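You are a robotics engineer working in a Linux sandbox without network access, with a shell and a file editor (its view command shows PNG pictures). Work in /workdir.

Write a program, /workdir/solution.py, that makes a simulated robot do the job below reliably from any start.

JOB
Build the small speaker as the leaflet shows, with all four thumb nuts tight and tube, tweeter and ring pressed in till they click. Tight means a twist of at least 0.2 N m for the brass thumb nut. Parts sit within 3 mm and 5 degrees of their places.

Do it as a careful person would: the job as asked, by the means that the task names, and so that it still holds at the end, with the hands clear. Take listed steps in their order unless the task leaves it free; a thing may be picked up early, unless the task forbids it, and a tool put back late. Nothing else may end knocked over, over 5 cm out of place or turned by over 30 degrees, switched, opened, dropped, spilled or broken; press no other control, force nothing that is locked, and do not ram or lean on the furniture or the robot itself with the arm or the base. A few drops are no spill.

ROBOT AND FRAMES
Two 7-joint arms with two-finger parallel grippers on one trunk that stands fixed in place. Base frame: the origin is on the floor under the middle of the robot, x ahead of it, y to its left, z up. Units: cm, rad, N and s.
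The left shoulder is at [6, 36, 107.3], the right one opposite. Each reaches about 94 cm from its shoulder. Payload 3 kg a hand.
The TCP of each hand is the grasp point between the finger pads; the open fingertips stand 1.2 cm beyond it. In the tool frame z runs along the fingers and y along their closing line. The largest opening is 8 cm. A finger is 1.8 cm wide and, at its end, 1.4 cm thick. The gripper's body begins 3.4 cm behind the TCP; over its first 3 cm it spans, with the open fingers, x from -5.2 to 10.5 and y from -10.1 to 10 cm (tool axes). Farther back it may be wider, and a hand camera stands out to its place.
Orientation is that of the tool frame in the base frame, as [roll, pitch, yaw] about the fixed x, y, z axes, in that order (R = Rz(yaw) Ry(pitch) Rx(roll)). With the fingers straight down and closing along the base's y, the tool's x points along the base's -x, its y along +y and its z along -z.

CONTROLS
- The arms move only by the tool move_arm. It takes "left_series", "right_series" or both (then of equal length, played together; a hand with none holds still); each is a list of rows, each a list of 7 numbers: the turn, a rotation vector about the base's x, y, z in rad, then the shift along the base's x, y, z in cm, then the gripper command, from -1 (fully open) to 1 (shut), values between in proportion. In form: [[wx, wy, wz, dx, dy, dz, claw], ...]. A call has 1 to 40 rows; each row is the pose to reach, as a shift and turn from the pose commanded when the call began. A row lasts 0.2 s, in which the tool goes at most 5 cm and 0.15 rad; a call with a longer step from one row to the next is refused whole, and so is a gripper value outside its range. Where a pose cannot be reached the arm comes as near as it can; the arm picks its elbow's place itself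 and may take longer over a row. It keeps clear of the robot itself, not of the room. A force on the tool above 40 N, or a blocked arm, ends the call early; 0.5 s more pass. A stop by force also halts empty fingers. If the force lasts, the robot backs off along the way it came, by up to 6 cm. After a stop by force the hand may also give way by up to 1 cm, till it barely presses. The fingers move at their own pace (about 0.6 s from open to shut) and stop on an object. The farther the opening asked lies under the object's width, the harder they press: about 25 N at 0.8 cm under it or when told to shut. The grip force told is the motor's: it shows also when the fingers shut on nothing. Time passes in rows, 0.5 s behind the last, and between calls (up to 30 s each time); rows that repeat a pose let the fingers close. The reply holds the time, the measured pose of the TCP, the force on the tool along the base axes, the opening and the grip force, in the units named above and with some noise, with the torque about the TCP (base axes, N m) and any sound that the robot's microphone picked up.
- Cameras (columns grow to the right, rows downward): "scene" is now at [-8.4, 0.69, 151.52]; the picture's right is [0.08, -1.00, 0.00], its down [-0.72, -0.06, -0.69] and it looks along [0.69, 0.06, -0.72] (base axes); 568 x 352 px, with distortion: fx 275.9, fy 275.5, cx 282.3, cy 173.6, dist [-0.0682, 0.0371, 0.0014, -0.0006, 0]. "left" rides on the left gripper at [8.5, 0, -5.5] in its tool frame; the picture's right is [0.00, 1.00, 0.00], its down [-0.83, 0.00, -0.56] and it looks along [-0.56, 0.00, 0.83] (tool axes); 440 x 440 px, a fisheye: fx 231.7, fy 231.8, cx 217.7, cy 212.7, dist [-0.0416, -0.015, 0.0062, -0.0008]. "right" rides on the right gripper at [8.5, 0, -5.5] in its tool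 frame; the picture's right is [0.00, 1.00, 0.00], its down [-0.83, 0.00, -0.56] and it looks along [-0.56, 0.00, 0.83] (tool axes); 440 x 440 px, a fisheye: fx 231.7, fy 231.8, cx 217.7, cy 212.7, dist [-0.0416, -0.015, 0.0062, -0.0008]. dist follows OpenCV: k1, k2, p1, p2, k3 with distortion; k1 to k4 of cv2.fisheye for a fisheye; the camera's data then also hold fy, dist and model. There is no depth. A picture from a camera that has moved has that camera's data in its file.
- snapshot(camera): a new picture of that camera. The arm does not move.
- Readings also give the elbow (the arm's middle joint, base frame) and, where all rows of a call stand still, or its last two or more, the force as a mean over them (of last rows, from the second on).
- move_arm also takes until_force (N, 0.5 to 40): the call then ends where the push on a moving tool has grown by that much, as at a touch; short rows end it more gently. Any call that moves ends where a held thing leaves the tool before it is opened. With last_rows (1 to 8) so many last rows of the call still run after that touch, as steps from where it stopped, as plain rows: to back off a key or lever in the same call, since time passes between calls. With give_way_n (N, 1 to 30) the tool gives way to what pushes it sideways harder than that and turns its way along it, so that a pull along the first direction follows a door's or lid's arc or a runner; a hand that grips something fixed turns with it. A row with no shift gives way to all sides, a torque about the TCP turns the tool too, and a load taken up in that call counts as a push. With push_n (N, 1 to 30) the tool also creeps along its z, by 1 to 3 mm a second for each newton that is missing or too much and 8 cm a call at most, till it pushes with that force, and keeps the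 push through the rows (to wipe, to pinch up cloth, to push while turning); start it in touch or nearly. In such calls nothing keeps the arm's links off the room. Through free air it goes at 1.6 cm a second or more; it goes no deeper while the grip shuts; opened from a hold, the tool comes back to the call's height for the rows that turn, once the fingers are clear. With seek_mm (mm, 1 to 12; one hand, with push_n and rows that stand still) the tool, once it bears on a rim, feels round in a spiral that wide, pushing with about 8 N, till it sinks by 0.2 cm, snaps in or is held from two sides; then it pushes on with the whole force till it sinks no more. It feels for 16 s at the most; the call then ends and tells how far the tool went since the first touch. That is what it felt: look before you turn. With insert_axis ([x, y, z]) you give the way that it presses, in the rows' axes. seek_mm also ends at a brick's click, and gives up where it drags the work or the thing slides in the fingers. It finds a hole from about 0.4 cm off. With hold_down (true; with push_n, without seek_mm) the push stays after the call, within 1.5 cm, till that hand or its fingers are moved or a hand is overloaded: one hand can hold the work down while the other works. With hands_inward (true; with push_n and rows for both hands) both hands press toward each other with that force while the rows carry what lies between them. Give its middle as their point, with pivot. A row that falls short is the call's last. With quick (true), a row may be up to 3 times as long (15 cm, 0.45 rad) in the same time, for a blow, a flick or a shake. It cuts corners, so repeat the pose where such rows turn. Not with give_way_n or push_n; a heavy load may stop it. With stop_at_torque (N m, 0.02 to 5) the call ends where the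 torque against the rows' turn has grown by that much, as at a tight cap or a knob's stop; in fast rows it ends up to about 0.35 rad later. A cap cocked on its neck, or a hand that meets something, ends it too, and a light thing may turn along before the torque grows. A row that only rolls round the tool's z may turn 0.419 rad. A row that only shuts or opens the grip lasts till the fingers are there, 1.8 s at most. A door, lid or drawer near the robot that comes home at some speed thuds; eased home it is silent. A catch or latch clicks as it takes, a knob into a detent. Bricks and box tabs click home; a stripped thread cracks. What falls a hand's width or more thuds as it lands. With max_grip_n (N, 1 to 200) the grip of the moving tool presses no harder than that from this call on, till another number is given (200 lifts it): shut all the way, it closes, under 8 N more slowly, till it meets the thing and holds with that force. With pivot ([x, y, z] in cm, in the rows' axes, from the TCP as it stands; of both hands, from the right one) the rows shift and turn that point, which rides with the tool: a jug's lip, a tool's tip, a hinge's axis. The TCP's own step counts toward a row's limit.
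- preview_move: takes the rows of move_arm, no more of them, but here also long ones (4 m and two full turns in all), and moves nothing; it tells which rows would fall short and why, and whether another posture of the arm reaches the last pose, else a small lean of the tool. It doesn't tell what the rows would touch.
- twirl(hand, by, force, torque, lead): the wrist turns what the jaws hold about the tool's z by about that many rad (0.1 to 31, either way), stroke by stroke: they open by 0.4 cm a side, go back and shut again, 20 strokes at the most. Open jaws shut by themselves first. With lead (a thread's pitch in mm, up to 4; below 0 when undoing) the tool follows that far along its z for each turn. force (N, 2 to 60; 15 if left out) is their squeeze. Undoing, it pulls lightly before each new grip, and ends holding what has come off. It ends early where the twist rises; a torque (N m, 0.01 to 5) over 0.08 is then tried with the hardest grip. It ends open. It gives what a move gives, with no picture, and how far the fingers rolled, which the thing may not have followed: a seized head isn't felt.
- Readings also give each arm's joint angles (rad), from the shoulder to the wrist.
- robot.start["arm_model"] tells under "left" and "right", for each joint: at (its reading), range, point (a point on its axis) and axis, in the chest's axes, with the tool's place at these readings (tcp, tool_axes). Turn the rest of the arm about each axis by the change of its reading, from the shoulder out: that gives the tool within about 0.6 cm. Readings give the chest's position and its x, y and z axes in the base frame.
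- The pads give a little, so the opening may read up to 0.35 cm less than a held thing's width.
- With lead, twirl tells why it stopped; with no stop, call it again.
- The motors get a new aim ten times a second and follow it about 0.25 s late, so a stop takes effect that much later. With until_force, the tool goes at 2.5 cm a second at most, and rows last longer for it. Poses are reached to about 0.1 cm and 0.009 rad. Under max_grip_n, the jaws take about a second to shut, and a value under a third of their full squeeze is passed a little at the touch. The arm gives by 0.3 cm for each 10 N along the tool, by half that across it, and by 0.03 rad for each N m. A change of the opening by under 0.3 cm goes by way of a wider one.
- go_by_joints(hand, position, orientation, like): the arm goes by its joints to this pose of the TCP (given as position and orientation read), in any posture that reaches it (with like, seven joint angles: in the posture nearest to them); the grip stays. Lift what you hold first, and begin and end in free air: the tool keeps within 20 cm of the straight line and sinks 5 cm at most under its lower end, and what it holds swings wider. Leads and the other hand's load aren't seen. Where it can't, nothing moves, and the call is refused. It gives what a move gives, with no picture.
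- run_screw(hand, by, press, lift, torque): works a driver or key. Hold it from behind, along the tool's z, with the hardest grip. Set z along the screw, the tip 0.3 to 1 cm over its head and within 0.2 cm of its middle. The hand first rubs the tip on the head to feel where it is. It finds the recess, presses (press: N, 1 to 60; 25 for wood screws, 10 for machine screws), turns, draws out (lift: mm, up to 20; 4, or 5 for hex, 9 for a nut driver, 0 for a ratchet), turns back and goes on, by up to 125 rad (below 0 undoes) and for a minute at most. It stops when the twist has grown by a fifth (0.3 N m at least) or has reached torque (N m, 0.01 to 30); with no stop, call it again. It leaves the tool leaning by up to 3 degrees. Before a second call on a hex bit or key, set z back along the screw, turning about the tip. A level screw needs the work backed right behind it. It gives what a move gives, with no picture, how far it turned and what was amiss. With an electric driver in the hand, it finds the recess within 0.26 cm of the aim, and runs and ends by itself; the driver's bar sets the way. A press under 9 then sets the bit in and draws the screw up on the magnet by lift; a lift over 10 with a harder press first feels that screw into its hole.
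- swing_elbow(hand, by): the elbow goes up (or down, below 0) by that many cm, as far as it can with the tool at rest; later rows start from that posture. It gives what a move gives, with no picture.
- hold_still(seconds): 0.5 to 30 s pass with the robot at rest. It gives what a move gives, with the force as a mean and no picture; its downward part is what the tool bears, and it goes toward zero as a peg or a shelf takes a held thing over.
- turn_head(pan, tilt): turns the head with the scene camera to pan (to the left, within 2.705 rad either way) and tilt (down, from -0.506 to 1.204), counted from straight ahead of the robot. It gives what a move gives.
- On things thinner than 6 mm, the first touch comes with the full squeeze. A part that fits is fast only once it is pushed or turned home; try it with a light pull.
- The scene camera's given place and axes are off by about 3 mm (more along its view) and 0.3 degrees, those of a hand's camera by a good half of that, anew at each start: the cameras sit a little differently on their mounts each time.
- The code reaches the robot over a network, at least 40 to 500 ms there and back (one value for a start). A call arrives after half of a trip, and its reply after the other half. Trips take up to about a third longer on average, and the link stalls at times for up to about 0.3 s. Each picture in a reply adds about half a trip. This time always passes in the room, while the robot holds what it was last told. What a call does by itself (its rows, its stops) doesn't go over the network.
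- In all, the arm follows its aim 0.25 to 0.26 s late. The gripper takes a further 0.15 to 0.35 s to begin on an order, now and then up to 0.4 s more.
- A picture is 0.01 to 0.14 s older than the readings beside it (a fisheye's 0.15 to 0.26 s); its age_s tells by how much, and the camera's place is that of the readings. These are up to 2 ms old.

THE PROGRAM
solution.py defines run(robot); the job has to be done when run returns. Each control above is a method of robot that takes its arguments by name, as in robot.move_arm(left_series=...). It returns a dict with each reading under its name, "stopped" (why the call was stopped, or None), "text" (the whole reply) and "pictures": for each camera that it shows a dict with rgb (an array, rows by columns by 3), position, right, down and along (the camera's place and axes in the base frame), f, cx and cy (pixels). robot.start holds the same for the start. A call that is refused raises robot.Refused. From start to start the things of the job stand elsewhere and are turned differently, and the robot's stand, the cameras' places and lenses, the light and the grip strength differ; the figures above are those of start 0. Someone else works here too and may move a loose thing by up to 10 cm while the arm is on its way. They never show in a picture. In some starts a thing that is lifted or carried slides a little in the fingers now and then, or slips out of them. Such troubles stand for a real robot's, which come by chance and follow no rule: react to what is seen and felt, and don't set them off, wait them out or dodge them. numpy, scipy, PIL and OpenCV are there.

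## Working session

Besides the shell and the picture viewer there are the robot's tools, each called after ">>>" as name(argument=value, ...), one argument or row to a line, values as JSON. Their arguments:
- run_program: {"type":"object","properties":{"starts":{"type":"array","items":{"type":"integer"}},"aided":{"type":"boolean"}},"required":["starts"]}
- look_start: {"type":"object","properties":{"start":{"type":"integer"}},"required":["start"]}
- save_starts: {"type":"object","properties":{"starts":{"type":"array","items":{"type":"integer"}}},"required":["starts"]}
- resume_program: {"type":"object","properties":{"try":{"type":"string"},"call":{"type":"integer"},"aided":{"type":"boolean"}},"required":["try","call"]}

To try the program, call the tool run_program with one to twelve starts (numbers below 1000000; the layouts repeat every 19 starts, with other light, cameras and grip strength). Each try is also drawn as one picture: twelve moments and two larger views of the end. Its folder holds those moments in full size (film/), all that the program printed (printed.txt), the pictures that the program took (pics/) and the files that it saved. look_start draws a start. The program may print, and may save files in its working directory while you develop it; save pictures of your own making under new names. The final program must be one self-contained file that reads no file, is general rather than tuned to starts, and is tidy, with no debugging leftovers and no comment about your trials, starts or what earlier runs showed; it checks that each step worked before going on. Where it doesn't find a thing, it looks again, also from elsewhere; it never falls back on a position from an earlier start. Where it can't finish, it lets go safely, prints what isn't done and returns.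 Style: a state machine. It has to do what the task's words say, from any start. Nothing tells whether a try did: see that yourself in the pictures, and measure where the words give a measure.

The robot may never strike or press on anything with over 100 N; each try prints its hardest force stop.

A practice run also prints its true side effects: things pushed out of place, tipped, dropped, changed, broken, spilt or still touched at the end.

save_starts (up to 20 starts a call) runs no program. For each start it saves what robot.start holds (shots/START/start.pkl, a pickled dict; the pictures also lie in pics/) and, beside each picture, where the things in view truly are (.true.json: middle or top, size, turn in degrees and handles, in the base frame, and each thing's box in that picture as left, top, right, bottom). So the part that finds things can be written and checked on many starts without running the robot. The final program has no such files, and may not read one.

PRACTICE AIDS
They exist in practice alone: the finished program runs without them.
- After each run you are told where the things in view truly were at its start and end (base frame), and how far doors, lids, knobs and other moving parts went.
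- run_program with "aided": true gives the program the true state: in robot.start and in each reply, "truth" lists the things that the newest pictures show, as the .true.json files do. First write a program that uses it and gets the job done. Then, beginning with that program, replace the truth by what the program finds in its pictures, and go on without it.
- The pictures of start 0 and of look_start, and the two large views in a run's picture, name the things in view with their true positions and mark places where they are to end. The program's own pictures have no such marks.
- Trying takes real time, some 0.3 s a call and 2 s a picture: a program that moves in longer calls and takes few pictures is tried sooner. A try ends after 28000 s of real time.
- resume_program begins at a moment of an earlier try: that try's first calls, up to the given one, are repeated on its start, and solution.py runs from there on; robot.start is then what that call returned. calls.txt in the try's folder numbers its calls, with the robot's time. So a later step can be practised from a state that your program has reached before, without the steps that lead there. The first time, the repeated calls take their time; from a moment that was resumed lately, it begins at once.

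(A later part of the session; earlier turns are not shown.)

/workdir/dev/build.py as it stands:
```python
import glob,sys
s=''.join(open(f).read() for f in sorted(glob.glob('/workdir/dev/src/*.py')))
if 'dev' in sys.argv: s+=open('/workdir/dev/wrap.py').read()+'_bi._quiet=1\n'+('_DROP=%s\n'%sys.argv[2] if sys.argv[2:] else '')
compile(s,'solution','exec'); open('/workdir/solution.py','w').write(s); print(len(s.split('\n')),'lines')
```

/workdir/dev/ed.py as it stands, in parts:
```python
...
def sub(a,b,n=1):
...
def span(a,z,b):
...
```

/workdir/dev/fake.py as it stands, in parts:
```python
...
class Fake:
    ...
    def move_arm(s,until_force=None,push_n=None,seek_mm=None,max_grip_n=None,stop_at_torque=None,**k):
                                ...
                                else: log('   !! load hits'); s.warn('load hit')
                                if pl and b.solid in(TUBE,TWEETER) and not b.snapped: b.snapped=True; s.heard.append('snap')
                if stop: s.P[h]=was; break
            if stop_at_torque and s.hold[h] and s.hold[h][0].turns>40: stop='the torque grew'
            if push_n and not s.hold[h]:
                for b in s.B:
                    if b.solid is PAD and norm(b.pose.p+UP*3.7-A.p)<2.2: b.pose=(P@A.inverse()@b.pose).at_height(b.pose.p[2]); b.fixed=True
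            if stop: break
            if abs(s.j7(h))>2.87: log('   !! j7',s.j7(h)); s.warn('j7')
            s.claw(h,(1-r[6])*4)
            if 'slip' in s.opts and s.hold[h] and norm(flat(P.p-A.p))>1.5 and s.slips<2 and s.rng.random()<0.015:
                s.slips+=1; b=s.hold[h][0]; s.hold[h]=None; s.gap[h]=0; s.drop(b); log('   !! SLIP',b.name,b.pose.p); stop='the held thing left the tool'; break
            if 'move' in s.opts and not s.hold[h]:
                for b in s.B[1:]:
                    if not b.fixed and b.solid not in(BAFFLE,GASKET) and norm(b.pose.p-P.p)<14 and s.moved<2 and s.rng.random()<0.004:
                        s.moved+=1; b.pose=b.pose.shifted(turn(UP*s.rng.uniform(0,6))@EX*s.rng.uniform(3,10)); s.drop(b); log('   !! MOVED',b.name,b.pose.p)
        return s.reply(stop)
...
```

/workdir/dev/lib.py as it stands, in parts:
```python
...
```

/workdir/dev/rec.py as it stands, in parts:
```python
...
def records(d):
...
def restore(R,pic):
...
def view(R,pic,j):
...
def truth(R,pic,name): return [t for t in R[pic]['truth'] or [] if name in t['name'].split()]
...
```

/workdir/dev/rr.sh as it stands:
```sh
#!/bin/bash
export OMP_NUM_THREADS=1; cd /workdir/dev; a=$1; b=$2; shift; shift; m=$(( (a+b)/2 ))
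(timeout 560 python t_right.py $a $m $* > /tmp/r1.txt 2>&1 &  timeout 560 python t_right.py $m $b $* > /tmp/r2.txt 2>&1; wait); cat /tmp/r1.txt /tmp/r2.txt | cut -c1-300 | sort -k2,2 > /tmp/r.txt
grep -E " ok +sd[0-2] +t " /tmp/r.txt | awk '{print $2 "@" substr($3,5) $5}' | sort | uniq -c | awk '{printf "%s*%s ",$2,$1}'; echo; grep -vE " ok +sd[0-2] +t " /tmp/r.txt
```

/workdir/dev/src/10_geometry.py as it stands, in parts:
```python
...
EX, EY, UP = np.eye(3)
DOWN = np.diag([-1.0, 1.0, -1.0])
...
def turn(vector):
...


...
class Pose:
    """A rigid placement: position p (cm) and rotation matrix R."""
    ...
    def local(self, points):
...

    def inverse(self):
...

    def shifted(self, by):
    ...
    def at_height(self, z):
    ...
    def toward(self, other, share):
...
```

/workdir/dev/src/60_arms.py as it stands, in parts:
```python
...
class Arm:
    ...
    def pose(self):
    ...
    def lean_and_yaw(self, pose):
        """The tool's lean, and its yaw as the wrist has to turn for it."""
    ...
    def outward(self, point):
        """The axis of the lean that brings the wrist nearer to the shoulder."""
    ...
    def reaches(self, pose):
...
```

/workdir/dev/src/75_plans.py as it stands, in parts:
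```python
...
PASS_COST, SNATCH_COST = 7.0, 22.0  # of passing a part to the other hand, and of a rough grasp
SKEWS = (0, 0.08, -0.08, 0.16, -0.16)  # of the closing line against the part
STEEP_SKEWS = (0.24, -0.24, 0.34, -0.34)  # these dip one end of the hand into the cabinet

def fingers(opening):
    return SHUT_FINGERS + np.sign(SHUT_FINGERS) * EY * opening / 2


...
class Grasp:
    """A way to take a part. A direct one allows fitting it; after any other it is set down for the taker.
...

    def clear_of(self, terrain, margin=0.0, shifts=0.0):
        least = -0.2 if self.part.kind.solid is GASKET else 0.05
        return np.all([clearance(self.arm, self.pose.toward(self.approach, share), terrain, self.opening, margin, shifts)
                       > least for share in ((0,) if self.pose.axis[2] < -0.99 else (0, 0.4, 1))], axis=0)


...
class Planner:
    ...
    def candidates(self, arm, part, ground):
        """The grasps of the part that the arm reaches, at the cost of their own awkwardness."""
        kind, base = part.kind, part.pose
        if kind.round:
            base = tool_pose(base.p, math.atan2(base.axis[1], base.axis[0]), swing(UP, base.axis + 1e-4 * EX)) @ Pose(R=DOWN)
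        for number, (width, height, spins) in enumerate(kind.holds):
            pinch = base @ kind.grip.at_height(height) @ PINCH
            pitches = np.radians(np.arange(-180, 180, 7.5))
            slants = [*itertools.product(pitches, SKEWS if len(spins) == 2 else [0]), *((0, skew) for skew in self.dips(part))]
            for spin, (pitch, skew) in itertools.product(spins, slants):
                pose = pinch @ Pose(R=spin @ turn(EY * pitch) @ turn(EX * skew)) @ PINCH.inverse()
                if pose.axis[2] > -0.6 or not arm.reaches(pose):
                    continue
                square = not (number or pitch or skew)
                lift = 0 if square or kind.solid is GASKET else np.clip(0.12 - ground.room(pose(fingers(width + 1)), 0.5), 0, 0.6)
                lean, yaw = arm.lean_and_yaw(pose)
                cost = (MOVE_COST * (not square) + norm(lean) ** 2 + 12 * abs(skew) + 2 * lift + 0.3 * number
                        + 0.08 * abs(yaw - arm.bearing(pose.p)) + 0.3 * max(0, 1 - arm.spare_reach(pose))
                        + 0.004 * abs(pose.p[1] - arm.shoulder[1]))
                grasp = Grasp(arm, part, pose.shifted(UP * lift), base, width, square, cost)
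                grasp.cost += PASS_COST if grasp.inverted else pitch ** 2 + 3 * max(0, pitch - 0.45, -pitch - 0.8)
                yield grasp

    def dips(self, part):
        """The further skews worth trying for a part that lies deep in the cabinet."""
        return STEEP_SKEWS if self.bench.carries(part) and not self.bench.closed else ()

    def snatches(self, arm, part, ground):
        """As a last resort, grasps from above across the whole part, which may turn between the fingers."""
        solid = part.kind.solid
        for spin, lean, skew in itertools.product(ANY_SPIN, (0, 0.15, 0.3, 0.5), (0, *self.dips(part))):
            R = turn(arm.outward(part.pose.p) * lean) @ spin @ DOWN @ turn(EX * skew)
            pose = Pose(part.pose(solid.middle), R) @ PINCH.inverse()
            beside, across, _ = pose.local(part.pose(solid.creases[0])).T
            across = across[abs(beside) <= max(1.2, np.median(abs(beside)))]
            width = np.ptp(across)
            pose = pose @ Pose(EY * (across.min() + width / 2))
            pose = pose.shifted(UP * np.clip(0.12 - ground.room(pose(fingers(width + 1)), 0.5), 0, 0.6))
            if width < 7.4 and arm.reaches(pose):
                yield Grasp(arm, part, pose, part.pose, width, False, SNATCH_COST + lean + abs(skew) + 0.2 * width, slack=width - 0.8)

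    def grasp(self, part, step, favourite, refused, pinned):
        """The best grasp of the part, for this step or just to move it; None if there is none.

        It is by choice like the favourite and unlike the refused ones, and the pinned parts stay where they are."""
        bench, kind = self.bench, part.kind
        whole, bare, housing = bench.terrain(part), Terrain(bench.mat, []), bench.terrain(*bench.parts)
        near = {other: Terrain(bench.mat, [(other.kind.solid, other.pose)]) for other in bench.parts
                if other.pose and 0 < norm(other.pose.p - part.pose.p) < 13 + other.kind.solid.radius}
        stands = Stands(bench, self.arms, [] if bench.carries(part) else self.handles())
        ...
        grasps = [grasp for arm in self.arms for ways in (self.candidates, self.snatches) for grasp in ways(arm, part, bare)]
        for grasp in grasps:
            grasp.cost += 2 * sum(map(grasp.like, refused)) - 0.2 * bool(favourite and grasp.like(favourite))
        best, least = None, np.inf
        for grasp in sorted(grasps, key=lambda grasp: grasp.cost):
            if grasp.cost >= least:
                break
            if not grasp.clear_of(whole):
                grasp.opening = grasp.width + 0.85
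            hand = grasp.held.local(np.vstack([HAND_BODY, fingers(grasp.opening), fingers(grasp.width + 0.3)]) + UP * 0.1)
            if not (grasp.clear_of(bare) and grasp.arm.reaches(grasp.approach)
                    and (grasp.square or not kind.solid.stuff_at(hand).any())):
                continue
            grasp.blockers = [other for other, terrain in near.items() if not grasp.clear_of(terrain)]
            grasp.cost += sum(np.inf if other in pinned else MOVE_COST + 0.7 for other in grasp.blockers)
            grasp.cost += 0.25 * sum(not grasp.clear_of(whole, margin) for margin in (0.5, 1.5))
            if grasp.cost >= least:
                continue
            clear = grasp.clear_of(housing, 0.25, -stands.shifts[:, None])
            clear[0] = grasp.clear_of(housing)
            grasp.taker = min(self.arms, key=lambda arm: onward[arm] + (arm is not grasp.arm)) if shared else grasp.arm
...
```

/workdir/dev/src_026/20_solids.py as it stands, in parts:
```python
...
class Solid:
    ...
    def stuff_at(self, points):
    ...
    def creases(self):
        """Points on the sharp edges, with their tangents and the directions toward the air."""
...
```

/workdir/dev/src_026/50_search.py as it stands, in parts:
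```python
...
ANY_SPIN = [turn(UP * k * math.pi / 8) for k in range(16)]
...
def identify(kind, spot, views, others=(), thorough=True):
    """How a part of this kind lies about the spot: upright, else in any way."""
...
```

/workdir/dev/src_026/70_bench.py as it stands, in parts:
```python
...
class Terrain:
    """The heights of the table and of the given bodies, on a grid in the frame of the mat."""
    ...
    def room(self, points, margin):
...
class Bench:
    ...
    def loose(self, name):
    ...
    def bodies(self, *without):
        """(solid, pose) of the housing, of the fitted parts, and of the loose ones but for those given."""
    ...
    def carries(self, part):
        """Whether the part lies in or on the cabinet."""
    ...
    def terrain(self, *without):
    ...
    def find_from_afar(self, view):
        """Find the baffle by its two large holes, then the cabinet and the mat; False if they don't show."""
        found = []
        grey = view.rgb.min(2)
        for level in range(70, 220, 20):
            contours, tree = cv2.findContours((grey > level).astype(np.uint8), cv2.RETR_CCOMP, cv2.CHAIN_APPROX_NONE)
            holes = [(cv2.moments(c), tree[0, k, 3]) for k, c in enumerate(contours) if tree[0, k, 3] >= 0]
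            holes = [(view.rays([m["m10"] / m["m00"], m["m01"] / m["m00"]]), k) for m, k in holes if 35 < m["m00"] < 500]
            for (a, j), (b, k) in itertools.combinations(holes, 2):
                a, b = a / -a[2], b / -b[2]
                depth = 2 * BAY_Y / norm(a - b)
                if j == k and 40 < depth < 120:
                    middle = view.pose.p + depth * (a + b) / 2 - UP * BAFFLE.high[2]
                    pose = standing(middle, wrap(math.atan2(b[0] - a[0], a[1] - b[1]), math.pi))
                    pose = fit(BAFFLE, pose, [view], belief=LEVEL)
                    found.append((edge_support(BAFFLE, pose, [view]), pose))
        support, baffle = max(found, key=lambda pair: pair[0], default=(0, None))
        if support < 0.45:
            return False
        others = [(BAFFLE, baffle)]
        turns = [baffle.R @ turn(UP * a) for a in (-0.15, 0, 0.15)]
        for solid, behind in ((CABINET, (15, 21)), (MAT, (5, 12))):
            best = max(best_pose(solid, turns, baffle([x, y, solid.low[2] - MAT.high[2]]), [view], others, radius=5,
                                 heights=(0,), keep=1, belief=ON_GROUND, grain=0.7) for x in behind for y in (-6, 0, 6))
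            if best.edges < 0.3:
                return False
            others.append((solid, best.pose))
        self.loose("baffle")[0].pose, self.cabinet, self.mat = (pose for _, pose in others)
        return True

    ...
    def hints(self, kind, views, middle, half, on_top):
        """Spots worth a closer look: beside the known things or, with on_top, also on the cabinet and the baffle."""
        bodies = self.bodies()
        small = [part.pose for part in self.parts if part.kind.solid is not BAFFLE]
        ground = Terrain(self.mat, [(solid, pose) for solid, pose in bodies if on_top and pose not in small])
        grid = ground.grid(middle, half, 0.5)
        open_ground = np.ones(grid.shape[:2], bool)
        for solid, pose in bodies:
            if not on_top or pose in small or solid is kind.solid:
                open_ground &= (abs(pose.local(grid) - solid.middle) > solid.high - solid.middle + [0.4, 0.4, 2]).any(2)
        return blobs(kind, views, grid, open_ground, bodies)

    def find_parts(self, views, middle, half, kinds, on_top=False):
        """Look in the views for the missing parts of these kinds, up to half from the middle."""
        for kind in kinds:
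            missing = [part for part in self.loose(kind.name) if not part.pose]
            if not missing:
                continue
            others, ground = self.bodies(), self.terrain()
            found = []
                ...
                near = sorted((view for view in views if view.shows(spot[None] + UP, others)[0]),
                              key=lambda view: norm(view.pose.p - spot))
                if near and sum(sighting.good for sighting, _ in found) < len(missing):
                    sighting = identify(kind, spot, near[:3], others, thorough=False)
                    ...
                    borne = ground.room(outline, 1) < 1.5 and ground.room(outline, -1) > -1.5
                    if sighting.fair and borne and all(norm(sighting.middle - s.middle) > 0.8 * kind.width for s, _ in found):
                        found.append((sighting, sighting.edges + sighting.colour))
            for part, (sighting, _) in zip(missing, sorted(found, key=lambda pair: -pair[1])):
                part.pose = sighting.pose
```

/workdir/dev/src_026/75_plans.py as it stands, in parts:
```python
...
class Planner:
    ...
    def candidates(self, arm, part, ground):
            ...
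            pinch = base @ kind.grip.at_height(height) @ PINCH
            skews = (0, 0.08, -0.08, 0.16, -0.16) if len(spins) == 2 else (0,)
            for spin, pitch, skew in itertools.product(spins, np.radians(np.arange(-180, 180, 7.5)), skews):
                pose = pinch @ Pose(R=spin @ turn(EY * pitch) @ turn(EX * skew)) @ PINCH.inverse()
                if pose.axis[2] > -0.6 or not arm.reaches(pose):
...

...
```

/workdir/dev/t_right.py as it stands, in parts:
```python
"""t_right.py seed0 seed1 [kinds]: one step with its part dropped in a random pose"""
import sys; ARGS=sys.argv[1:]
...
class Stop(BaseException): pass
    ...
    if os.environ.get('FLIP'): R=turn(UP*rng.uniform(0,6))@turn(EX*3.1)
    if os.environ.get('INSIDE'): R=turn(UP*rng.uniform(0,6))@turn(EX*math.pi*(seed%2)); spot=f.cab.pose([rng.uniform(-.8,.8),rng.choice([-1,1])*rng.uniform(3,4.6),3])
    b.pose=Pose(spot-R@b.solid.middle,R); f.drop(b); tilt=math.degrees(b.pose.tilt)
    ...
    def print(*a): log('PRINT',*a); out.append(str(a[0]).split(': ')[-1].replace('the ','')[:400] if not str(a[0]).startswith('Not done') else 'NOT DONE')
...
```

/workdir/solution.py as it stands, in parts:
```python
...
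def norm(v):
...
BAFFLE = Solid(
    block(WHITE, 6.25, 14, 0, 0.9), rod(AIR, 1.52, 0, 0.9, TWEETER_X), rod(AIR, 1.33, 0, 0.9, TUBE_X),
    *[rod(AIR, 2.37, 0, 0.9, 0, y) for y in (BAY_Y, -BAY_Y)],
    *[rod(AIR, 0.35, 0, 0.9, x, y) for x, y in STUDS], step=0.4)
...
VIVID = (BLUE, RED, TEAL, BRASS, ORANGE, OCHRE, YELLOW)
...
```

```bash
cd /workdir/dev; grep -E "sight |grasp |touch" /tmp/fake/r10/log.txt | head -8 | cut -c1-150; for s in 20 22 24 23 25; do grep -m1 "sight True" /tmp/fake/r$s/log.txt;  grep -m1 "cab True" /tmp/fake/r$s/log.txt | cut -c1-50; done; cat > t_in.py <<'E'
from rec import *
import sys,collections
R=records('/tmp/fake/r'+sys.argv[1]); j=restore(R,max(R)); part=j.bench.loose('board')[0]; b=j.bench
housing=b.terrain(*b.parts); bare=Terrain(b.mat,[])
out=[]
for arm in j.arms:
  for ways in (j.planner.candidates,j.planner.snatches):
    for g in ways(arm,part,bare):
        o=g.width+0.85
        c=[[housing.room(P(fingers(o)),0.25),housing.room(P(HAND_BODY),0.5)-0.2] for P in (g.pose,g.pose.toward(g.approach,.4),g.approach)]
        hand = g.held.local(np.vstack([HAND_BODY, fingers(o), fingers(g.width + 0.3)]) + UP * 0.1)
        out.append((np.min(c),np.round(c,2).ravel(),g.width,g.cost,np.round(np.append(*arm.lean_and_yaw(g.pose)),2),part.kind.solid.stuff_at(hand).any()))
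out.sort(key=lambda o:-o[0])
for o in out[:5]: print(*o[1:])
E
for s in 20 22 23; do python t_in.py $s; echo; done
```

```text
      grasp left [61.34 24.33 75.13] lean,yaw 0.0 0.0 -0.03 open 4.4 direct False cost 10.65 board
      sight True board [61.36 24.33 75.63] yaw178 tilt180.0 ERR [0.01 0.   0.  ] tilt 180 dyaw -0
      grasp left [61.36 24.33 75.12] lean,yaw -0.0 -0.0 -0.03 open 4.4 direct False cost 10.12 board
   !! touch crossover board
      grasp left [61.36 24.33 75.12] lean,yaw -0.0 -0.0 -3.18 open 4.4 direct False cost 10.55 board
      sight True board [61.36 24.34 75.63] yaw-2 tilt180.0 ERR [0.01 0.01 0.  ] tilt 180 dyaw 0
      grasp left [61.36 24.34 75.12] lean,yaw -0.0 0.0 -3.18 open 4.4 direct False cost 10.35 board
   !! touch crossover board
      sight True board [76.43 -4.25 75.95] yaw59 tilt1.0 ERR [-0.    0.02 -0.01] tilt 0 dyaw 0
      cab True cabinet [76.49 -7.66 73.8 ] yaw-0 t
      sight True board [76.64 -0.81 75.  ] yaw18 tilt0.0 ERR [ 0.05 -0.03 -0.09] tilt 0 dyaw 0
      cab True cabinet [76.51  2.35 73.8 ] yaw0 ti
      sight True board [75.81  0.15 76.  ] yaw102 tilt1.0 ERR [-0.04  0.02  0.05] tilt 0 dyaw 0
      cab True cabinet [75.59 -4.35 73.8 ] yaw1 ti
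      sight True board [74.59 -0.65 77.23] yaw-174 tilt180.0 ERR [0.03 0.07 0.01] tilt 180 dyaw -0
      cab True cabinet [74.    2.36 73.8 ] yaw-0 t
      sight True board [76.16 -7.16 76.92] yaw42 tilt180.0 ERR [ 0.09  0.   -0.13] tilt 180 dyaw 0
      cab True cabinet [76.52 -2.67 73.8 ] yaw0 ti
[ 1.9  -0.41  3.9   1.59  6.9   4.59] 2.6 3.4733016791726925 [ 0.   -0.02  0.   -0.15] True
[ 1.9  -0.41  3.9   1.59  6.9   4.59] 2.6 3.6326440040314703 [ 0.   -0.02  0.    2.99] True
[ 1.88 -0.57  3.88  1.43  6.88  4.43] 2.6 3.5069802978878784 [ 0.   -0.02  0.    1.42] False
[ 1.88 -0.59  3.88  1.41  6.88  4.41] 2.6 3.567549458780386 [ 0.   -0.02  0.   -1.33] True
[ 1.88 -0.59  3.88  1.41  6.88  4.41] 2.6 3.538396224423776 [ 0.   -0.02  0.    1.81] True

[-1.14 -0.83  0.37 -0.44  2.65 -0.97] 6.596641096273917 23.80932821925478 [-0.41 -0.13  0.   -0.02] False
[ 1.  -1.4  3.   0.6  6.   3.6] 2.6 3.64807658601558 [-0.   -0.    0.   -0.09] False
[ 1.  -1.4  3.   0.6  6.   3.6] 2.6 3.811296901832759 [-0.   -0.    0.    3.05] False
[ 1.  -1.4  3.   0.6  6.   3.6] 2.6 3.7423243656232743 [-0.   -0.    0.   -1.27] True
[ 1.  -1.4  3.   0.6  6.   3.6] 2.6 3.7170491222250654 [-0.   -0.    0.    1.87] True

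[ 0.09 -0.33  2.07  1.65  4.63  1.9 ] 6.308387204862022 23.651677440972403 [-0.17 -0.13  0.   -0.02] False
[ 1.41 -0.89  3.64  1.1   6.62  4.08] 6.0 11.101365104862367 [ 0.02 -0.17  0.    0.11] False
[ 1.41 -0.89  3.64  1.1   6.62  4.08] 6.0 11.294185222546558 [ 0.02 -0.17  0.    3.25] False
[ 1.41 -0.89  3.64  1.1   6.62  4.08] 6.0 11.12576238982319 [ 0.02 -0.17  0.    0.11] False
[ 1.41 -0.89  3.64  1.1   6.62  4.08] 6.0 11.280415944445057 [ 0.02 -0.17  0.   -3.03] False
```

```bash
cd /workdir/dev; cat > e.py <<'E'
from ed import *
span('''SKEWS = (0, 0.08''','''

def fingers''','')
span('''            pitches = np.radians''','''                pose = pinch @''','''            skews = (0, 0.08, -0.08, 0.16, -0.16) if len(spins) == 2 else (0,)
            for spin, pitch, skew in itertools.product(spins, np.radians(np.arange(-180, 180, 7.5)), skews):
''')
span('''    def dips(self, part):''','''    def grasp(self''','''    def snatches(self, arm, part, ground):
        """As a last resort, rough grasps from above, in which the part may turn.

        To get deep into the open cabinet, the hand lies along it and dips one of its ends."""
        bench, solid = self.bench, part.kind.solid
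        outline, middle = part.pose(solid.creases[0]), Pose(part.pose(solid.middle))
        turns = [turn(arm.outward(part.pose.p) * lean) @ spin for spin in ANY_SPIN for lean in (0, 0.15, 0.3, 0.5)]
        if bench.carries(part) and not bench.closed:
            slight = np.linspace(-0.2, 0.2, 5)
            turns = [bench.cabinet.R @ turn(by) for by in itertools.product(np.linspace(-0.4, 0.4, 9), slight, slight)]
        for R, z in itertools.product(turns, (middle.p[2], outline[:, 2].max() - 0.35)):
            pose = Pose(middle.at_height(z).p, R @ DOWN) @ PINCH.inverse()
            pose = pose.shifted(UP * np.clip(0.12 - ground.room(pose(fingers(part.kind.width + 1)), 0.5), 0, 0.6))
            beside, across, depth = pose.local(outline).T
            across = across[(depth < 1.3) & (abs(beside) <= max(1.2, np.median(abs(beside))))]
            if len(across) and 1 < np.ptp(across) < 7.4 and arm.reaches(pose):
                width = np.ptp(across)
                cost = SNATCH_COST + Pose(R=R).tilt + 0.2 * (width + z - middle.p[2])
                yield Grasp(arm, part, pose @ Pose(EY * (across.min() + width / 2)), part.pose, width, False, cost, width - 0.8)

''')
sub('''            hand = grasp.held.local(np.vstack([HAND_BODY, fingers(grasp.opening), fingers(grasp.width + 0.3)]) + UP * 0.1)
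            if not (grasp.clear_of(bare) and grasp.arm.reaches(grasp.approach)
                    and (grasp.square or not kind.solid.stuff_at(hand).any())):
''','''            if not (grasp.clear_of(bare) and grasp.arm.reaches(grasp.approach) and (grasp.square or grasp.clear_of_part())):
''')
sub('''    def clear_of(self, terrain''','''    def clear_of_part(self):
        """Whether the open fingers get past the part to their hold, and the hand has room there."""
        solid = self.part.kind.solid
        hand = np.vstack([HAND_BODY, fingers(self.opening), fingers(self.width + 0.3)]) + UP * 0.1
        beside, across, depth = self.held(solid.creases[0]).T
        in_the_way = (abs(beside) < 0.9) & (abs(across) > self.opening / 2) & (-3.4 < depth) & (depth < 1.1)
        return not (in_the_way.any() or solid.stuff_at(self.held.local(hand)).any())

    def clear_of(self, terrain''')
sub("grasp.opening = grasp.width + 0.85","grasp.opening = min(8.0, grasp.width + 0.85)")
s=open('t_right.py').read()
s=s.replace("rng.uniform(3,4.6),3])","rng.uniform(3,5.5),3])")
open('t_right.py','w').write(s)
E
python e.py; INSIDE=1 ./rr.sh 20 36 board
```

```text
board@0sd1*5 
21 board tilt180 ok  sd1 ['j7'] board cannot be gripped as it lies*2 t 141
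22 board tilt0 FAIL other sd0  board cannot be gripped as it lies*11 t 115
23 board tilt180 ok  sd1  board cannot be gripped as it lies*2 t 130
25 board tilt180 FAIL other sd0  board cannot be gripped as it lies*11 t 163
27 board tilt180 ok  sd1 ['j7']  t 113
28 board tilt0 FAIL other sd0  board cannot be gripped as it lies*11 t 145
29 board tilt180 FAIL other sd0  board cannot be gripped as it lies*11 t 147
31 board tilt180 FAIL other sd0  board cannot be gripped as it lies*11 t 155
33 board tilt180 FAIL other sd0  board cannot be gripped as it lies*11 t 154
34 board tilt0 ok  sd0  a board is nowhere to be seen*2 t 180
35 board tilt180 ok  sd1 ['j7']  t 115
```

```bash
cd /workdir/dev; sed -i "s/if abs(s.j7(h))>2.87:/if abs(s.j7(h))>2.87 and P.axis[2]<-0.55 and s.P[h].p[2]<92:/" fake.py; FLIP=1 ./rr.sh 0 16 board ring board tweeter; ./rr.sh 100 136; grep -n "FORCED" -A6 ../runs/026_start{31,28}/log.txt | cut -c1-80
```

```text
board@180sd1*6 ring@180sd1*4 tweeter@180sd1*4 
12 board tilt180 ok  sd3   t 149
6 board tilt180 ok  sd3   t 165
baffle@0sd0*3 board@0sd0*3 board@133sd1*1 gasket@0sd0*1 nut@0sd0*1 nut@180sd2*3 pad@0sd0*3 ring@0sd0*3 ring@180sd1*1 tube@82sd1*4 tweeter@180sd1*1 tweeter@62sd1*2 tweeter@90sd1*1 woofer@0sd1*1 woofer@41sd1*2 woofer@75sd1*1 
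134 baffle tilt0 ok  sd0  a baffle is nowhere to be seen*1 t 111
101 gasket tilt0 FAIL other sd0  a gasket is nowhere to be seen*4 t 200
110 gasket tilt117 ok  sd1  a gasket is nowhere to be seen*2 t 237
119 gasket tilt0 ok other sd1   t 67
100 pad tilt90 FAIL other sd1  pad is not where it was*1;pad cannot be drawn to its place*10 t 202
../runs/026_start31/log.txt:89:PRINT FORCED board
../runs/026_start31/log.txt-90-   58 t124 move_ l[16][ -0.     0.    -0.35   8.2
../runs/026_start31/log.txt-91-PRINT board: the board slipped out of the fingers
../runs/026_start31/log.txt-92-== recover [board] t124 cpu15
../runs/026_start31/log.txt-93-   59 t126 move_ l[1][0.  0.  0.  0.  0.  0.  0.8
../runs/026_start31/log.txt-94-   60 t127 move_ l[3][0.  0.  0.  0.  0.  3.  0.8
../runs/026_start31/log.txt-95-== choose [board] t127 cpu15
--
../runs/026_start28/log.txt:76:PRINT FORCED board
../runs/026_start28/log.txt-77-   50 t114 move_ r[14][  0.     0.    -0.09  13.5
../runs/026_start28/log.txt-78-PRINT board: the board slipped out of the fingers
../runs/026_start28/log.txt-79-== recover [board] t114 cpu28
../runs/026_start28/log.txt-80-   51 t115 move_ r[1][0.   0.   0.   0.   0.   0.
../runs/026_start28/log.txt-81-   52 t116 move_ r[3][0.   0.   0.   0.   0.   3.
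../runs/026_start28/log.txt-82-== choose [board] t116 cpu28
```

```bash
cd /workdir/dev; for s in 100 101; do grep -E "sight |grasp |load |part gasket|PRINT" /tmp/fake/r$s/log.txt | uniq | head -12 | sed -E 's/ +/ /g' | cut -c1-150; echo; done; python - <<'E'
from rec import *
R=records('/tmp/fake/r101'); print(truth(R,1,'gasket'),truth(R,1,'baffle'),truth(R,1,'cabinet')); cv2.imwrite('/tmp/m.png',np.hstack([cv2.imdecode(R[k]['png'],1)[...,::-1] for k in (1,2)]))
E
```

```text
 part gasket [81.3 28.1 74.5] yaw1 tilt0.0
 part gasket [ 81.9 -36.9 74.5] yaw1 tilt0.0
 grasp right [ 79.02 -19.26 79.32] lean,yaw -0.13 0.06 1.35 open 5.6 direct False cost 8.34 pad SHIFT [ 1.82 11.03 -0. ] BLOCK ['woofer']
 grasp left [81.9 17.16 78.4 ] lean,yaw -0.08 -0.01 0.07 open 7.6 direct False cost 4.32 woofer
 sight True woofer [81.89 17.1 73.8 ] yaw4 tilt0.0 ERR [-0.01 -0. 0. ] tilt 0 dyaw -0
 grasp left [81.89 17.16 78.4 ] lean,yaw -0.08 -0.01 0.07 open 7.6 direct False cost 4.12 woofer
 load woofer [81.89 17.1 75.81] yaw4 tilt0.0 ERR [-0.01 -0. 0.01] tilt 0 dyaw 0 held [0. 0.3 4.58] [-0. -0.08 -1. ]
 grasp right [ 79.02 -19.26 79.32] lean,yaw -0.13 0.06 1.35 open 5.6 direct False cost 5.34 pad SHIFT [ 1.82 11.03 -0. ] BLOCK []
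 grasp right [ 79.02 -19.26 79.32] lean,yaw -0.13 0.06 1.35 open 6.6 direct False cost 4.69 pad
 sight False 
PRINT right pad: the pad is not where it was
 part gasket [81.3 28.1 74.5] yaw1 tilt0.0

 part gasket None
 part gasket [ 82.5 -35.2 74.5] yaw0 tilt0.0
PRINT right gasket: a gasket is nowhere to be seen
PRINT Not done: right gasket, left gasket, left woofer, right woofer, right front nut, right rear nut, left front nut, left rear nut, tube, tweeter, r
PRINT t 200 calls 112 pics 50 cpu 78 mem 190

[{'name': 'fibre gasket', 'centre': array([82.35, 18.78, 78.34]), 'tilt': 0, 'yaw': 70.0025622477595}, {'name': 'fibre gasket', 'centre': array([ 82.5 , -35.2 ,  74.62]), 'tilt': 0, 'yaw': -90.0}] [{'name': 'speaker baffle', 'centre': array([76.5 , -2.7 , 82.25]), 'tilt': 0, 'yaw': -90.0}] [{'name': 'open speaker cabinet', 'centre': array([76.5, -2.7, 79.3]), 'tilt': 0, 'yaw': -90.0}]
```

```bash
cd /workdir/dev; grep -E "sight |grasp |load |part pad|PRINT|==" /tmp/fake/r100/log.txt | uniq | sed -n '3,4p;20,42p' | sed -E 's/ +/ /g' | cut -c1-150; sed -n '/^def face_points/,/^KINDS/p' src/50_search.py
```

```text
== search [right pad] t4 cpu0
 part pad [ 78.92 -19.35 76.42] yaw-103 tilt1.7
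 sight False 
PRINT right pad: the pad is not where it was
== recover [right pad] t67 cpu14
== choose [right pad] t69 cpu14
== search [right pad] t69 cpu14
 part pad None
== choose [right pad] t77 cpu18
== search [right pad] t77 cpu18
 part pad [77.22 14.98 75.12] yaw2 tilt2.2
== choose [right pad] t96 cpu25
== locate [right pad] t96 cpu27
 sight True pad [77.24 15.16 75.25] yaw1 tilt1.4 ERR [-0.05 0.01 0.24] tilt 0 dyaw 0
== nudge_pad [right pad] t110 cpu27
PRINT right pad: the pad cannot be drawn to its place
== recover [right pad] t110 cpu29
== choose [right pad] t113 cpu29
== locate [right pad] t113 cpu31
 sight True pad [77.24 15.18 75.26] yaw1 tilt1.7 ERR [-0.05 0.02 0.25] tilt 0 dyaw 0
== nudge_pad [right pad] t120 cpu32
PRINT right pad: the pad cannot be drawn to its place
== recover [right pad] t120 cpu33
== choose [right pad] t123 cpu33
== locate [right pad] t123 cpu35
def face_points(view, solid, pose, others, count):
    """Evenly spread points of the solid that the view shows, their stuffs, and the area that each stands for."""
    eye = pose.local(view.pose.p)
    ahead = unit(solid.middle - eye)
    u = unit(np.cross(ahead, EX if abs(ahead[0]) < 0.8 else EY))
    axes = np.array([u, np.cross(ahead, u)])
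    corners = np.array(list(itertools.product(*zip(solid.low, solid.high)))) - eye
    spread = corners @ axes.T / np.maximum(corners @ ahead, 1.0)[:, None]
    low, size = spread.min(0), np.ptp(spread, axis=0)
    run = (np.arange(count) + 0.5) / count
    rays = unit(ahead + (low + size * np.stack(np.meshgrid(run, run), -1).reshape(-1, 2)) @ axes)
    depth, stuff = solid.cast(eye, rays)
    hit = stuff != AIR
    points = pose(eye + rays[hit] * depth[hit, None])
    seen = view.shows(points, others)
    return points[seen], stuff[hit][seen], size.prod() * (norm(solid.middle - eye) / count) ** 2, int(hit.sum())


class Sighting:
    """How well the pictures bear out a solid at a pose."""

    def __init__(self, solid, pose, views, others=()):
        self.pose = pose
        self.middle = pose(solid.middle)
        self.score = self.shown = 0.0
        edges, colours = np.array([0, 3.0]), np.array([0, 3.0])
        for view in views:
            points, stuff, area, whole = face_points(view, solid, pose, others, 36)
            if not len(points):
                continue
            odds = look_up(view.odds, stuff, view.project(points)) / 100
            trace = Trace(view, solid, pose, others).measure(2)
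            good, weight = trace.weight @ trace.support(), trace.weight.sum()
            self.score += area * odds.sum() + 1.5 * solid.step * (good - 0.35 * weight)
            self.shown += len(points) / whole
            edges += good, weight
            colours += (odds > -0.2).sum(), len(odds)
        self.edges, self.colour = edges[0] / edges[1], colours[0] / colours[1]
        vivid = np.isin(solid.stuff, VIVID).any()
        self.fair = self.edges > (0.27 if vivid else 0.38) and self.colour > 0.68 and self.shown > 0.4
        self.good = self.edges > 0.55 and self.colour > 0.82 and self.shown > 0.6

    def __lt__(self, other):
        return self.score < other.score


def sight(solid, pose, views, others=(), belief=LOOSE):
    """The sighting of a solid that lies near this pose."""
    return Sighting(solid, fit(solid, pose, views, others, belief, (9, 5, 3, 2)), views, others)


def slide(solid, pose, views, others, shifts, grain):
    """The best of the given shifts of a pose, with a rough score."""
    total = np.zeros(len(shifts))
    middle = pose(solid.middle)
    for view in views:
        points, stuff, area, _ = face_points(view, solid, pose, others, 13)
        if not len(points):
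            continue
        moves = (view.project(middle + shifts) - view.project(middle))[:, None].astype(np.float32)
        total += look_up(view.odds, stuff, view.project(points).astype(np.float32) + moves).sum(1) * area / 100
        trace = Trace(view, solid, pose, others)
        every = len(trace.points) // 70 + 1
        across = trace.across[::every]
        bins = np.round(np.arctan2(across[:, 1], across[:, 0]) * 8 / math.pi).astype(int) % 8
        spread = max(1.0, 0.6 * grain * view.focus[0] / norm(middle - view.pose.p))
        worth = np.append(np.exp(-0.5 * (np.arange(255) / 4 / spread) ** 2) - 0.45, 0)
        gaps = look_up(view.gaps, bins, trace.pixels[::every].astype(np.float32) + moves)
        total += worth[gaps] @ trace.weight[::every] * 1.5 * solid.step * every
    return total.max(), pose.shifted(shifts[total.argmax()])


def resting(solid, R, spot):
    """The pose in which the solid, turned by R, has its middle over the spot and its lowest point level with it."""
    middle = R @ solid.middle
    return Pose(spot - [middle[0], middle[1], (solid.creases[0] @ R[2]).min()], R)


def overturned(solid, pose):
    return pose @ Pose(UP * solid.high[2], turn(EX * math.pi))


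def best_pose(solid, turns, spot, views, others=(), radius=1.5, heights=(-0.5, 0.2), keep=4, belief=LOOSE, grain=0.3):
    """Try the solid in all these turns about a spot; the best sighting after fitting."""
    run = np.arange(-round(radius / grain), round(radius / grain) + 1) * grain
    shifts = np.array([s for s in itertools.product(run, run, heights) if math.hypot(s[0], s[1]) < radius + grain / 2])
    rough = sorted((slide(solid, resting(solid, R, spot), views, others, shifts, grain) for R in turns),
                   key=lambda found: -found[0])
    return max(sight(solid, pose, views, others, belief) for _, pose in rough[:keep])


def sweep(solid, pose, views, others=()):
    """The best sighting of a large, level body that may have been pushed some way from this pose."""
    turns = [pose.R @ turn(UP * a) for a in (-0.15, 0, 0.15)]
    spots = [pose.p + [x, y, 0] for x, y in itertools.product(range(-12, 13, 4), repeat=2) if math.hypot(x, y) < 13]
    return max(best_pose(solid, turns, spot, views, others, 2.8, (0,), 1, LEVEL, 0.7) for spot in spots)


def identify(kind, spot, views, others=(), thorough=True):
    """How a part of this kind lies about the spot: upright, else in any way."""
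    best = best_pose(kind.solid, kind.upright, spot, views, others, radius=1.8, keep=2)
    if thorough or not best.good:
        if best.colour > 0.6:
            spot = np.append(best.middle[:2], spot[2])
        other = best_pose(kind.solid, kind.upright + kind.fallen, spot, views, others, keep=6)
        if other.score > best.score + (0.03 * abs(best.score) if other.pose.tilt > 2.4 else 0):
            best = other
    return best


def blobs(kind, views, grid, open_ground, others=()):
    """The points of a grid on the open ground where the pictures hint at this kind; best first."""
    solid = kind.solid
    size = (solid.high[0] + solid.high[1]) / 2
    points = grid.reshape(-1, 3) + UP * 0.7 * solid.high[2]
    total, count = np.zeros((len(points), 2)), np.full((len(points), 1), 0.3)
    for view in views:
        far = np.linalg.norm(points - view.pose.p, axis=1)
        seen = open_ground.ravel() & (far < 45)
        seen[seen] = view.shows(points[seen], others)
        pixels = view.project(points[seen])
        least = -60 if kind.colour == GREY else 0
        match = {stuff: look_up(view.odds, stuff, pixels) > least for stuff in set(solid.stuff) - {AIR}}
        hints = np.c_[np.any(list(match.values()), 0), match[kind.colour]].astype(float)
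        if kind.colour not in VIVID:
            near = 4 * size * view.focus[0] / far[seen]
            hints[:, 1] *= (sum(look_up(view.gaps, k, pixels) < near for k in range(8)) / 8) ** 4
        total[seen] += hints
        count[seen] += 1
    shares = (total / count).reshape(*grid.shape[:2], 2)
    blur = 0.7 * size / norm(flat(grid[1, 0] - grid[0, 0]))
    heat = np.sqrt(cv2.GaussianBlur(shares, (0, 0), blur, borderType=cv2.BORDER_CONSTANT).prod(2))
    peaks = (heat >= cv2.dilate(heat, np.ones((5, 5), np.uint8))) & (heat > 0.12)
    return list(grid[peaks][np.argsort(-heat[peaks])])


KINDS = {kind.name: kind for kind in (
```

```bash
cd /workdir/dev; grep -nE " pic |sight False|== search" /tmp/fake/r100/log.txt | head -20 | tr -s ' \n' ' '; python - <<'E'
from rec import *
R=records('/tmp/fake/r100'); print(truth(R,1,'pad'),truth(R,1,'woofer'))
for pics in ((1,2),(8,9),(10,11)):
    j=restore(R,pics[-1]); V=[view(R,p,j) for p in pics]; part=j.bench.loose('pad')[0]; O=j.bench.bodies(part); c=truth(R,1,'pad')[1]['centre']
    for th in (False,True):
        s=identify(part.kind,np.array([c[0],c[1],73.8]),V,O,th); print(pics,s.middle,s.pose.tilt,s.score,s.edges,s.colour,s.shown)
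cv2.imwrite('/tmp/m.png',np.hstack([cv2.imdecode(R[k]['png'],1)[...,::-1] for k in (1,9,10)]))
E
```

```text
5:== search [right pad] t4 cpu0 7: 4 pic 1 right 9: 6 pic 2 right 30: 9 pic 3 left 33: 12 pic 4 left 42: 17 pic 5 left 52: 23 pic 6 left 60: 30 pic 7 left 67: 33 pic 8 right 69: 35 pic 9 right 70: sight False 75:== search [right pad] t69 cpu14 77: 38 pic 10 right 79: 40 pic 11 right 95:== search [right pad] t77 cpu18 97: 42 pic 12 right 99: 44 pic 13 right 101: 46 pic 14 right 103: 48 pic 15 right 105: 50 pic 16 right [{'name': 'damping pad', 'centre': array([75.45,  4.1 , 76.24]), 'tilt': 0, 'yaw': -89.0}, {'name': 'damping pad', 'centre': array([ 75.98, -21.46,  84.18]), 'tilt': 90, 'yaw': -12.857047748465234}] [{'name': 'small woofer', 'centre': array([81.9 , 17.1 , 76.01]), 'tilt': 0, 'yaw': -86.0}, {'name': 'small woofer', 'centre': array([ 79.8 , -26.3 ,  76.01]), 'tilt': 0, 'yaw': -175.0}]
(1, 2) [ 78.038 -21.086  78.819] 0.3238268402361099 56.838042699448636 0.34236247040304 0.9596837944664032 1.987443834680971
(1, 2) [ 78.038 -21.086  78.819] 0.3238268402361099 56.838042699448636 0.34236247040304 0.9596837944664032 1.987443834680971
(8, 9) [ 76.591 -20.996  76.344] 1.2843493323324549 1.964203514415206 0.16170095873381146 0.7029438001784122 1.8264680105170903
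(8, 9) [ 76.591 -20.996  76.344] 1.2843493323324549 1.964203514415206 0.16170095873381146 0.7029438001784122 1.8264680105170903
(10, 11) [ 76.289 -21.517  76.469] 1.6008246955230323 46.766921001541775 0.4698774862047374 0.9984399375975039 2.0
(10, 11) [ 76.289 -21.517  76.469] 1.6008246955230323 46.766921001541775 0.4698774862047374 0.9984399375975039 2.0
```

```bash
cd /workdir/dev; grep -n "^VIVID" src/*; cat > e.py <<'E'
from ed import *
span('''        """Spots worth a closer look''','''        ground = Terrain(self.mat, [(solid, pose) for solid, pose in bodies if on_top''','''        """Spots worth a closer look: beside the known things or, with on_top, also on those that it can be told from."""
        bodies = self.bodies()
        alike = [part.pose for part in self.parts if part.kind.solid is not BAFFLE and kind.colour not in VIVID]
''')
sub("if on_top and pose not in small","if on_top and pose not in alike")
sub("if not on_top or pose in small or","if not on_top or pose in alike or")
sub('''            found = []
            for spot in self.hints''','''            found, taken = [], [pose(solid.middle) for solid, pose in others if solid is kind.solid]
            for spot in self.hints''')
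sub("sum(sighting.good for sighting, _ in found)","sum(sighting.good for sighting in found)")
span('''                    if sighting.fair and borne and all(''','''                part.pose = sighting.pose''','''                    if sighting.fair and borne and all(norm(sighting.middle - middle) > 0.8 * kind.width for middle in taken):
                        found.append(sighting)
                        taken.append(sighting.middle)
            for part, sighting in zip(missing, sorted(found, key=lambda sighting: -sighting.edges - sighting.colour)):
''')
E
python e.py; ./rr.sh 101 103;  grep -E "sight |grasp |load |part gasket|PRINT" /tmp/fake/r101/log.txt | uniq | head -12 | sed -E 's/ +/ /g' | cut -c1-150
cat >> wrap.py <<'E'
def _stop_after(n):
    inner = Job.choose
    Job.choose = lambda self: self.finish if sum(s.done for s in self.bench.steps) >= n else inner(self)
E
python build.py dev; echo "_stop_after(1)" >> ../solution.py
```

```text
src/30_views.py:6:VIVID = (BLUE, RED, TEAL, BRASS, ORANGE, OCHRE, YELLOW)
woofer@75sd1*1 
101 gasket tilt0 ok other sd0   t 45
 part gasket [82.38 18.8 78.16] yaw-20 tilt0.2
 part gasket [ 82.5 -35.2 74.5] yaw0 tilt0.0
 grasp right [ 82.5 -35.2 75.6] lean,yaw 0.0 -0.0 -0.0 open 7.6 direct True cost 0.00 gasket
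 sight True gasket [ 82.51 -35.19 74.48] yaw-0 tilt0.3 ERR [ 0.01 0.01 -0.02] tilt 0 dyaw -0
 grasp right [ 82.51 -35.19 75.58] lean,yaw -0.0 -0.0 -0.0 open 7.6 direct True cost -0.20 gasket
 load gasket [ 76.51 -11.2 85.71] yaw0 tilt0.1 ERR [ 0.01 0. -0.02] tilt 0 dyaw -0 held [ 0. -0.01 1.09] [-0. -0. -1.]
PRINT Not done: left gasket, left woofer, right woofer, right front nut, right rear nut, left front nut, left rear nut, tube, tweeter, ring
PRINT t 45 calls 25 pics 6 cpu 5 mem 171
2193 lines
```

>>> resume_program(
  try="026_start28",
  call=52,
  aided=true,
)

```text
start 28: the program ran to its end; ended at 414 s after 109 calls; force stops 0; side effects: none; picture: runs/028_start28/film.png
truly, at the start (base frame, cm): open speaker cabinet middle [71.5, -7.7, 79.3], turned -90.0 degrees; crossover board middle [57.9, 22.9, 74.7], turned 95.0 degrees; speaker baffle middle [54.0, -7.7, 74.9], turned -90.0 degrees; damping pad middle [48.5, 11.6, 75.0], turned 159.0 degrees; fibre gasket middle [72.5, 24.8, 74.6], turned -90.0 degrees; small woofer middle [82.3, 22.8, 76.0], turned 179.0 degrees; damping pad middle [61.8, -27.6, 75.0], turned 19.0 degrees; fibre gasket middle [72.5, -40.2, 74.6], turned -90.0 degrees; small woofer middle [76.7, -31.0, 76.0], turned -109.0 degrees; brass thumb nut middle [63.7, 34.6, 73.7], turned 30.0 degrees; brass thumb nut middle [52.8, 34.7, 73.7], turned 131.0 degrees; brass thumb nut middle [59.2, -39.4, 74.5], turned 80.0 degrees; brass thumb nut middle [48.0, -31.4, 74.5], turned 149.0 degrees; dome tweeter middle [63.4, -49.6, 74.8], turned 15.0 degrees; waveguide ring middle [47.8, -42.0, 74.4], turned -84.0 degrees; bass tube middle [60.8, 12.6, 76.0], turned 147.0 degrees
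truly, at the end (base frame, cm): open speaker cabinet middle [71.5, -7.7, 79.3], turned -90.0 degrees; crossover board middle [70.4, -2.6, 75.9], turned 24.0 degrees; speaker baffle middle [54.0, -7.7, 74.9], turned -90.0 degrees; damping pad middle [48.5, 11.6, 75.0], turned 159.0 degrees; fibre gasket middle [72.5, 24.8, 74.6], turned -90.0 degrees; small woofer middle [82.3, 22.8, 76.0], turned 179.0 degrees; damping pad middle [61.8, -27.6, 75.0], turned 19.0 degrees; fibre gasket middle [72.5, -40.2, 74.6], turned -90.0 degrees; small woofer middle [76.7, -31.0, 76.0], turned -109.0 degrees; brass thumb nut middle [63.7, 34.6, 73.7], turned 30.0 degrees; brass thumb nut middle [52.8, 34.7, 73.7], turned 131.0 degrees; brass thumb nut middle [59.2, -39.4, 74.5], turned 80.0 degrees; brass thumb nut middle [48.0, -31.4, 74.5], turned 149.0 degrees; dome tweeter middle [63.4, -49.6, 74.8], turned 15.0 degrees; waveguide ring middle [47.8, -42.0, 74.4], turned -84.0 degrees; bass tube middle [60.8, 12.6, 76.0], turned 147.0 degrees
Not done: board, left pad, right pad, ba
```

```bash
cd /workdir/dev; grep -E "sight |grasp |load |part board|PRINT" ../runs/028_start28/log.txt | uniq | head -8 | sed -E 's/ +/ /g' | cut -c1-150; sed -i "s#records('/tmp/fake/r'+sys.argv\[1\])#records(sys.argv[1])#" t_in.py; python t_in.py ../runs/026_start28; python - <<'E'
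from rec import *
R=records('../runs/026_start28'); k=max(R); cv2.imwrite('/tmp/m.png',np.hstack([cv2.imdecode(R[k]['png'],1)[...,::-1] for k in (k-1,k)]))
E
```

```text
 part board None
 part board [70.46 -2.67 76.58] yaw114 tilt148.6
 sight True board [70.43 -2.57 76.71] yaw114 tilt178.7 ERR [ 0.05 0.04 -0.1 ] tilt 180 dyaw 0
PRINT board: the board cannot be gripped as it lies
 sight True board [70.42 -2.52 76.82] yaw-66 tilt180.0 ERR [0.02 0.08 0. ] tilt 180 dyaw -0
PRINT board: the board cannot be gripped as it lies
 sight True board [70.41 -2.53 76.82] yaw114 tilt180.0 ERR [0.01 0.07 0. ] tilt 180 dyaw 0
PRINT board: the board cannot be gripped as it lies
[-0.05  0.1   1.92  1.31  4.88  3.74] 7.235042672617293 23.783615828202525 [ 0.2  0.1 -0.   0. ] False
[-0.05  0.1   1.92  1.31  4.88  3.74] 7.235042672617293 23.783615828202525 [ 0.2  0.1 -0.   0. ] False
[-0.53  0.49  1.42  1.34  4.35  0.93] 5.780178838458729 23.5852640296376 [ 0.3  0.1 -0.   0. ] True
[-0.6  -0.44  1.38  0.77  4.34  3.2 ] 7.235042672617293 23.670615332274338 [ 0.2  0.1 -0.   0. ] False
[-0.6  -0.44  1.38  0.77  4.34  3.2 ] 7.235042672617293 23.670615332274338 [ 0.2  0.1 -0.   0. ] False
```

View /tmp/m.png

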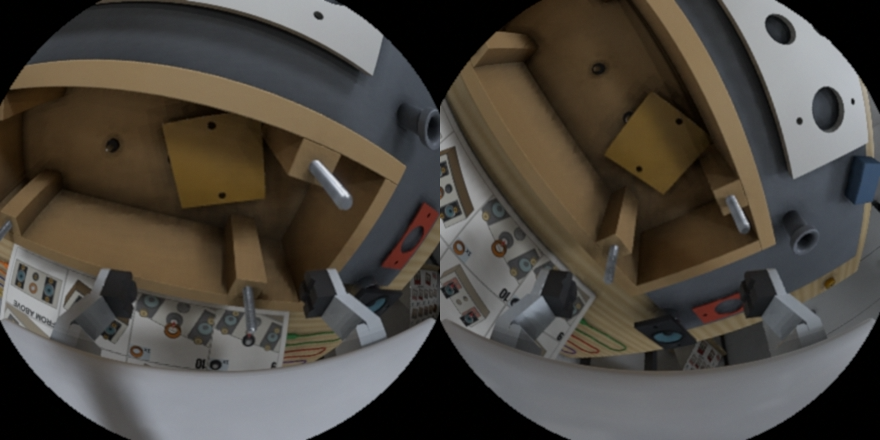

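```bash
cd /workdir/dev; cat > e.py <<'E'
from ed import *
span('''        outline, middle = part.pose(solid.creases[0]), Pose(''','''            pose = pose.shifted(UP * np.clip(0.12 - ground.room(pose(fingers(part.kind.width''','''        outline, middle = part.pose(solid.creases[0]), part.pose(solid.middle)
        pinches = [Pose(middle, turn(arm.outward(middle) * lean) @ spin) for spin in ANY_SPIN for lean in (0, 0.15, 0.3, 0.5)]
        if bench.carries(part) and not bench.closed:
            most = (0.4, 0.2, 0.2, 0.6, max(0, outline[:, 2].max() - 0.35 - middle[2]))
            choices = np.random.default_rng(0).uniform(np.multiply(most, (-1, -1, -1, -1, 0)), most, (1200, 5))
            pinches = [Pose(middle + (x, 0, z), bench.cabinet.R @ turn(by)) for *by, x, z in choices]
        for pinch in pinches:
            pose = pinch @ Pose(R=DOWN) @ PINCH.inverse()
''')
sub("Pose(R=R).tilt + 0.2 * (width + z - middle.p[2])","pinch.tilt + 0.2 * (width + norm(pinch.p - middle))")
E
python e.py; time python t_in.py ../runs/026_start28;python build.py dev; echo "_stop_after(1)" >> ../solution.py
```

```text
[-0.29 -0.42  1.69  1.56  4.65  4.24] 7.219363763686394 23.733122893572865 [ 0.21  0.   -0.    0.01] False
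[-0.29 -0.42  1.69  1.56  4.65  4.24] 7.219363763686394 23.733122893572865 [ 0.21  0.   -0.    0.01] False
[ 0.26 -0.42  2.25  1.71  5.23  3.99] 7.1580179648278275 23.70358936040377 [ 0.14  0.09 -0.    0.02] False
[ 0.26 -0.42  2.25  1.71  5.23  3.99] 7.1580179648278275 23.70358936040377 [ 0.14  0.09 -0.    0.02] False
[-0.47 -0.13  1.48  1.83  4.42  2.83] 7.253943844421343 23.879470515476317 [ 0.21  0.2  -0.    0.01] False
2194 lines
real	0m2.218s
user	0m2.361s
sys	0m0.060s
```

```bash
cd /workdir/dev; cat > e.py <<'E'
from ed import *
span('''            most = (0.4''','''        for pinch in pinches''','''            heights = np.linspace(middle[2], outline[:, 2].max() - 0.35, 3)
            turns = itertools.product(np.linspace(-0.4, 0.4, 21), np.linspace(-0.2, 0.2, 7), (0, 0.1, -0.1))
            pinches = [Pose(middle, bench.cabinet.R @ turn(by)).at_height(z) for by in turns for z in heights]
''')
E
python e.py; time python t_in.py ../runs/026_start28;python build.py dev; echo "_stop_after(1)" >> ../solution.py
```

```text
[-0.03  0.03  1.95  2.    4.92  4.97] 7.227665226626457 23.769352051932202 [ 0.2   0.07 -0.    0.  ] False
[-0.03  0.03  1.95  2.    4.92  4.97] 7.227665226626457 23.769352051932202 [ 0.2   0.07 -0.    0.  ] False
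[ 0.18 -0.21  2.16  1.89  5.14  4.87] 7.271713495272813 23.74067652831695 [ 0.16  0.07 -0.    0.  ] False
[ 0.18 -0.21  2.16  1.89  5.14  4.87] 7.271713495272813 23.74067652831695 [ 0.16  0.07 -0.    0.  ] False
[-0.22  0.14  1.75  1.85  4.7   5.32] 7.1720703462558575 23.796501787743747 [ 0.24  0.07 -0.    0.  ] False
2194 lines
real	0m2.562s
user	0m2.681s
sys	0m0.060s
```

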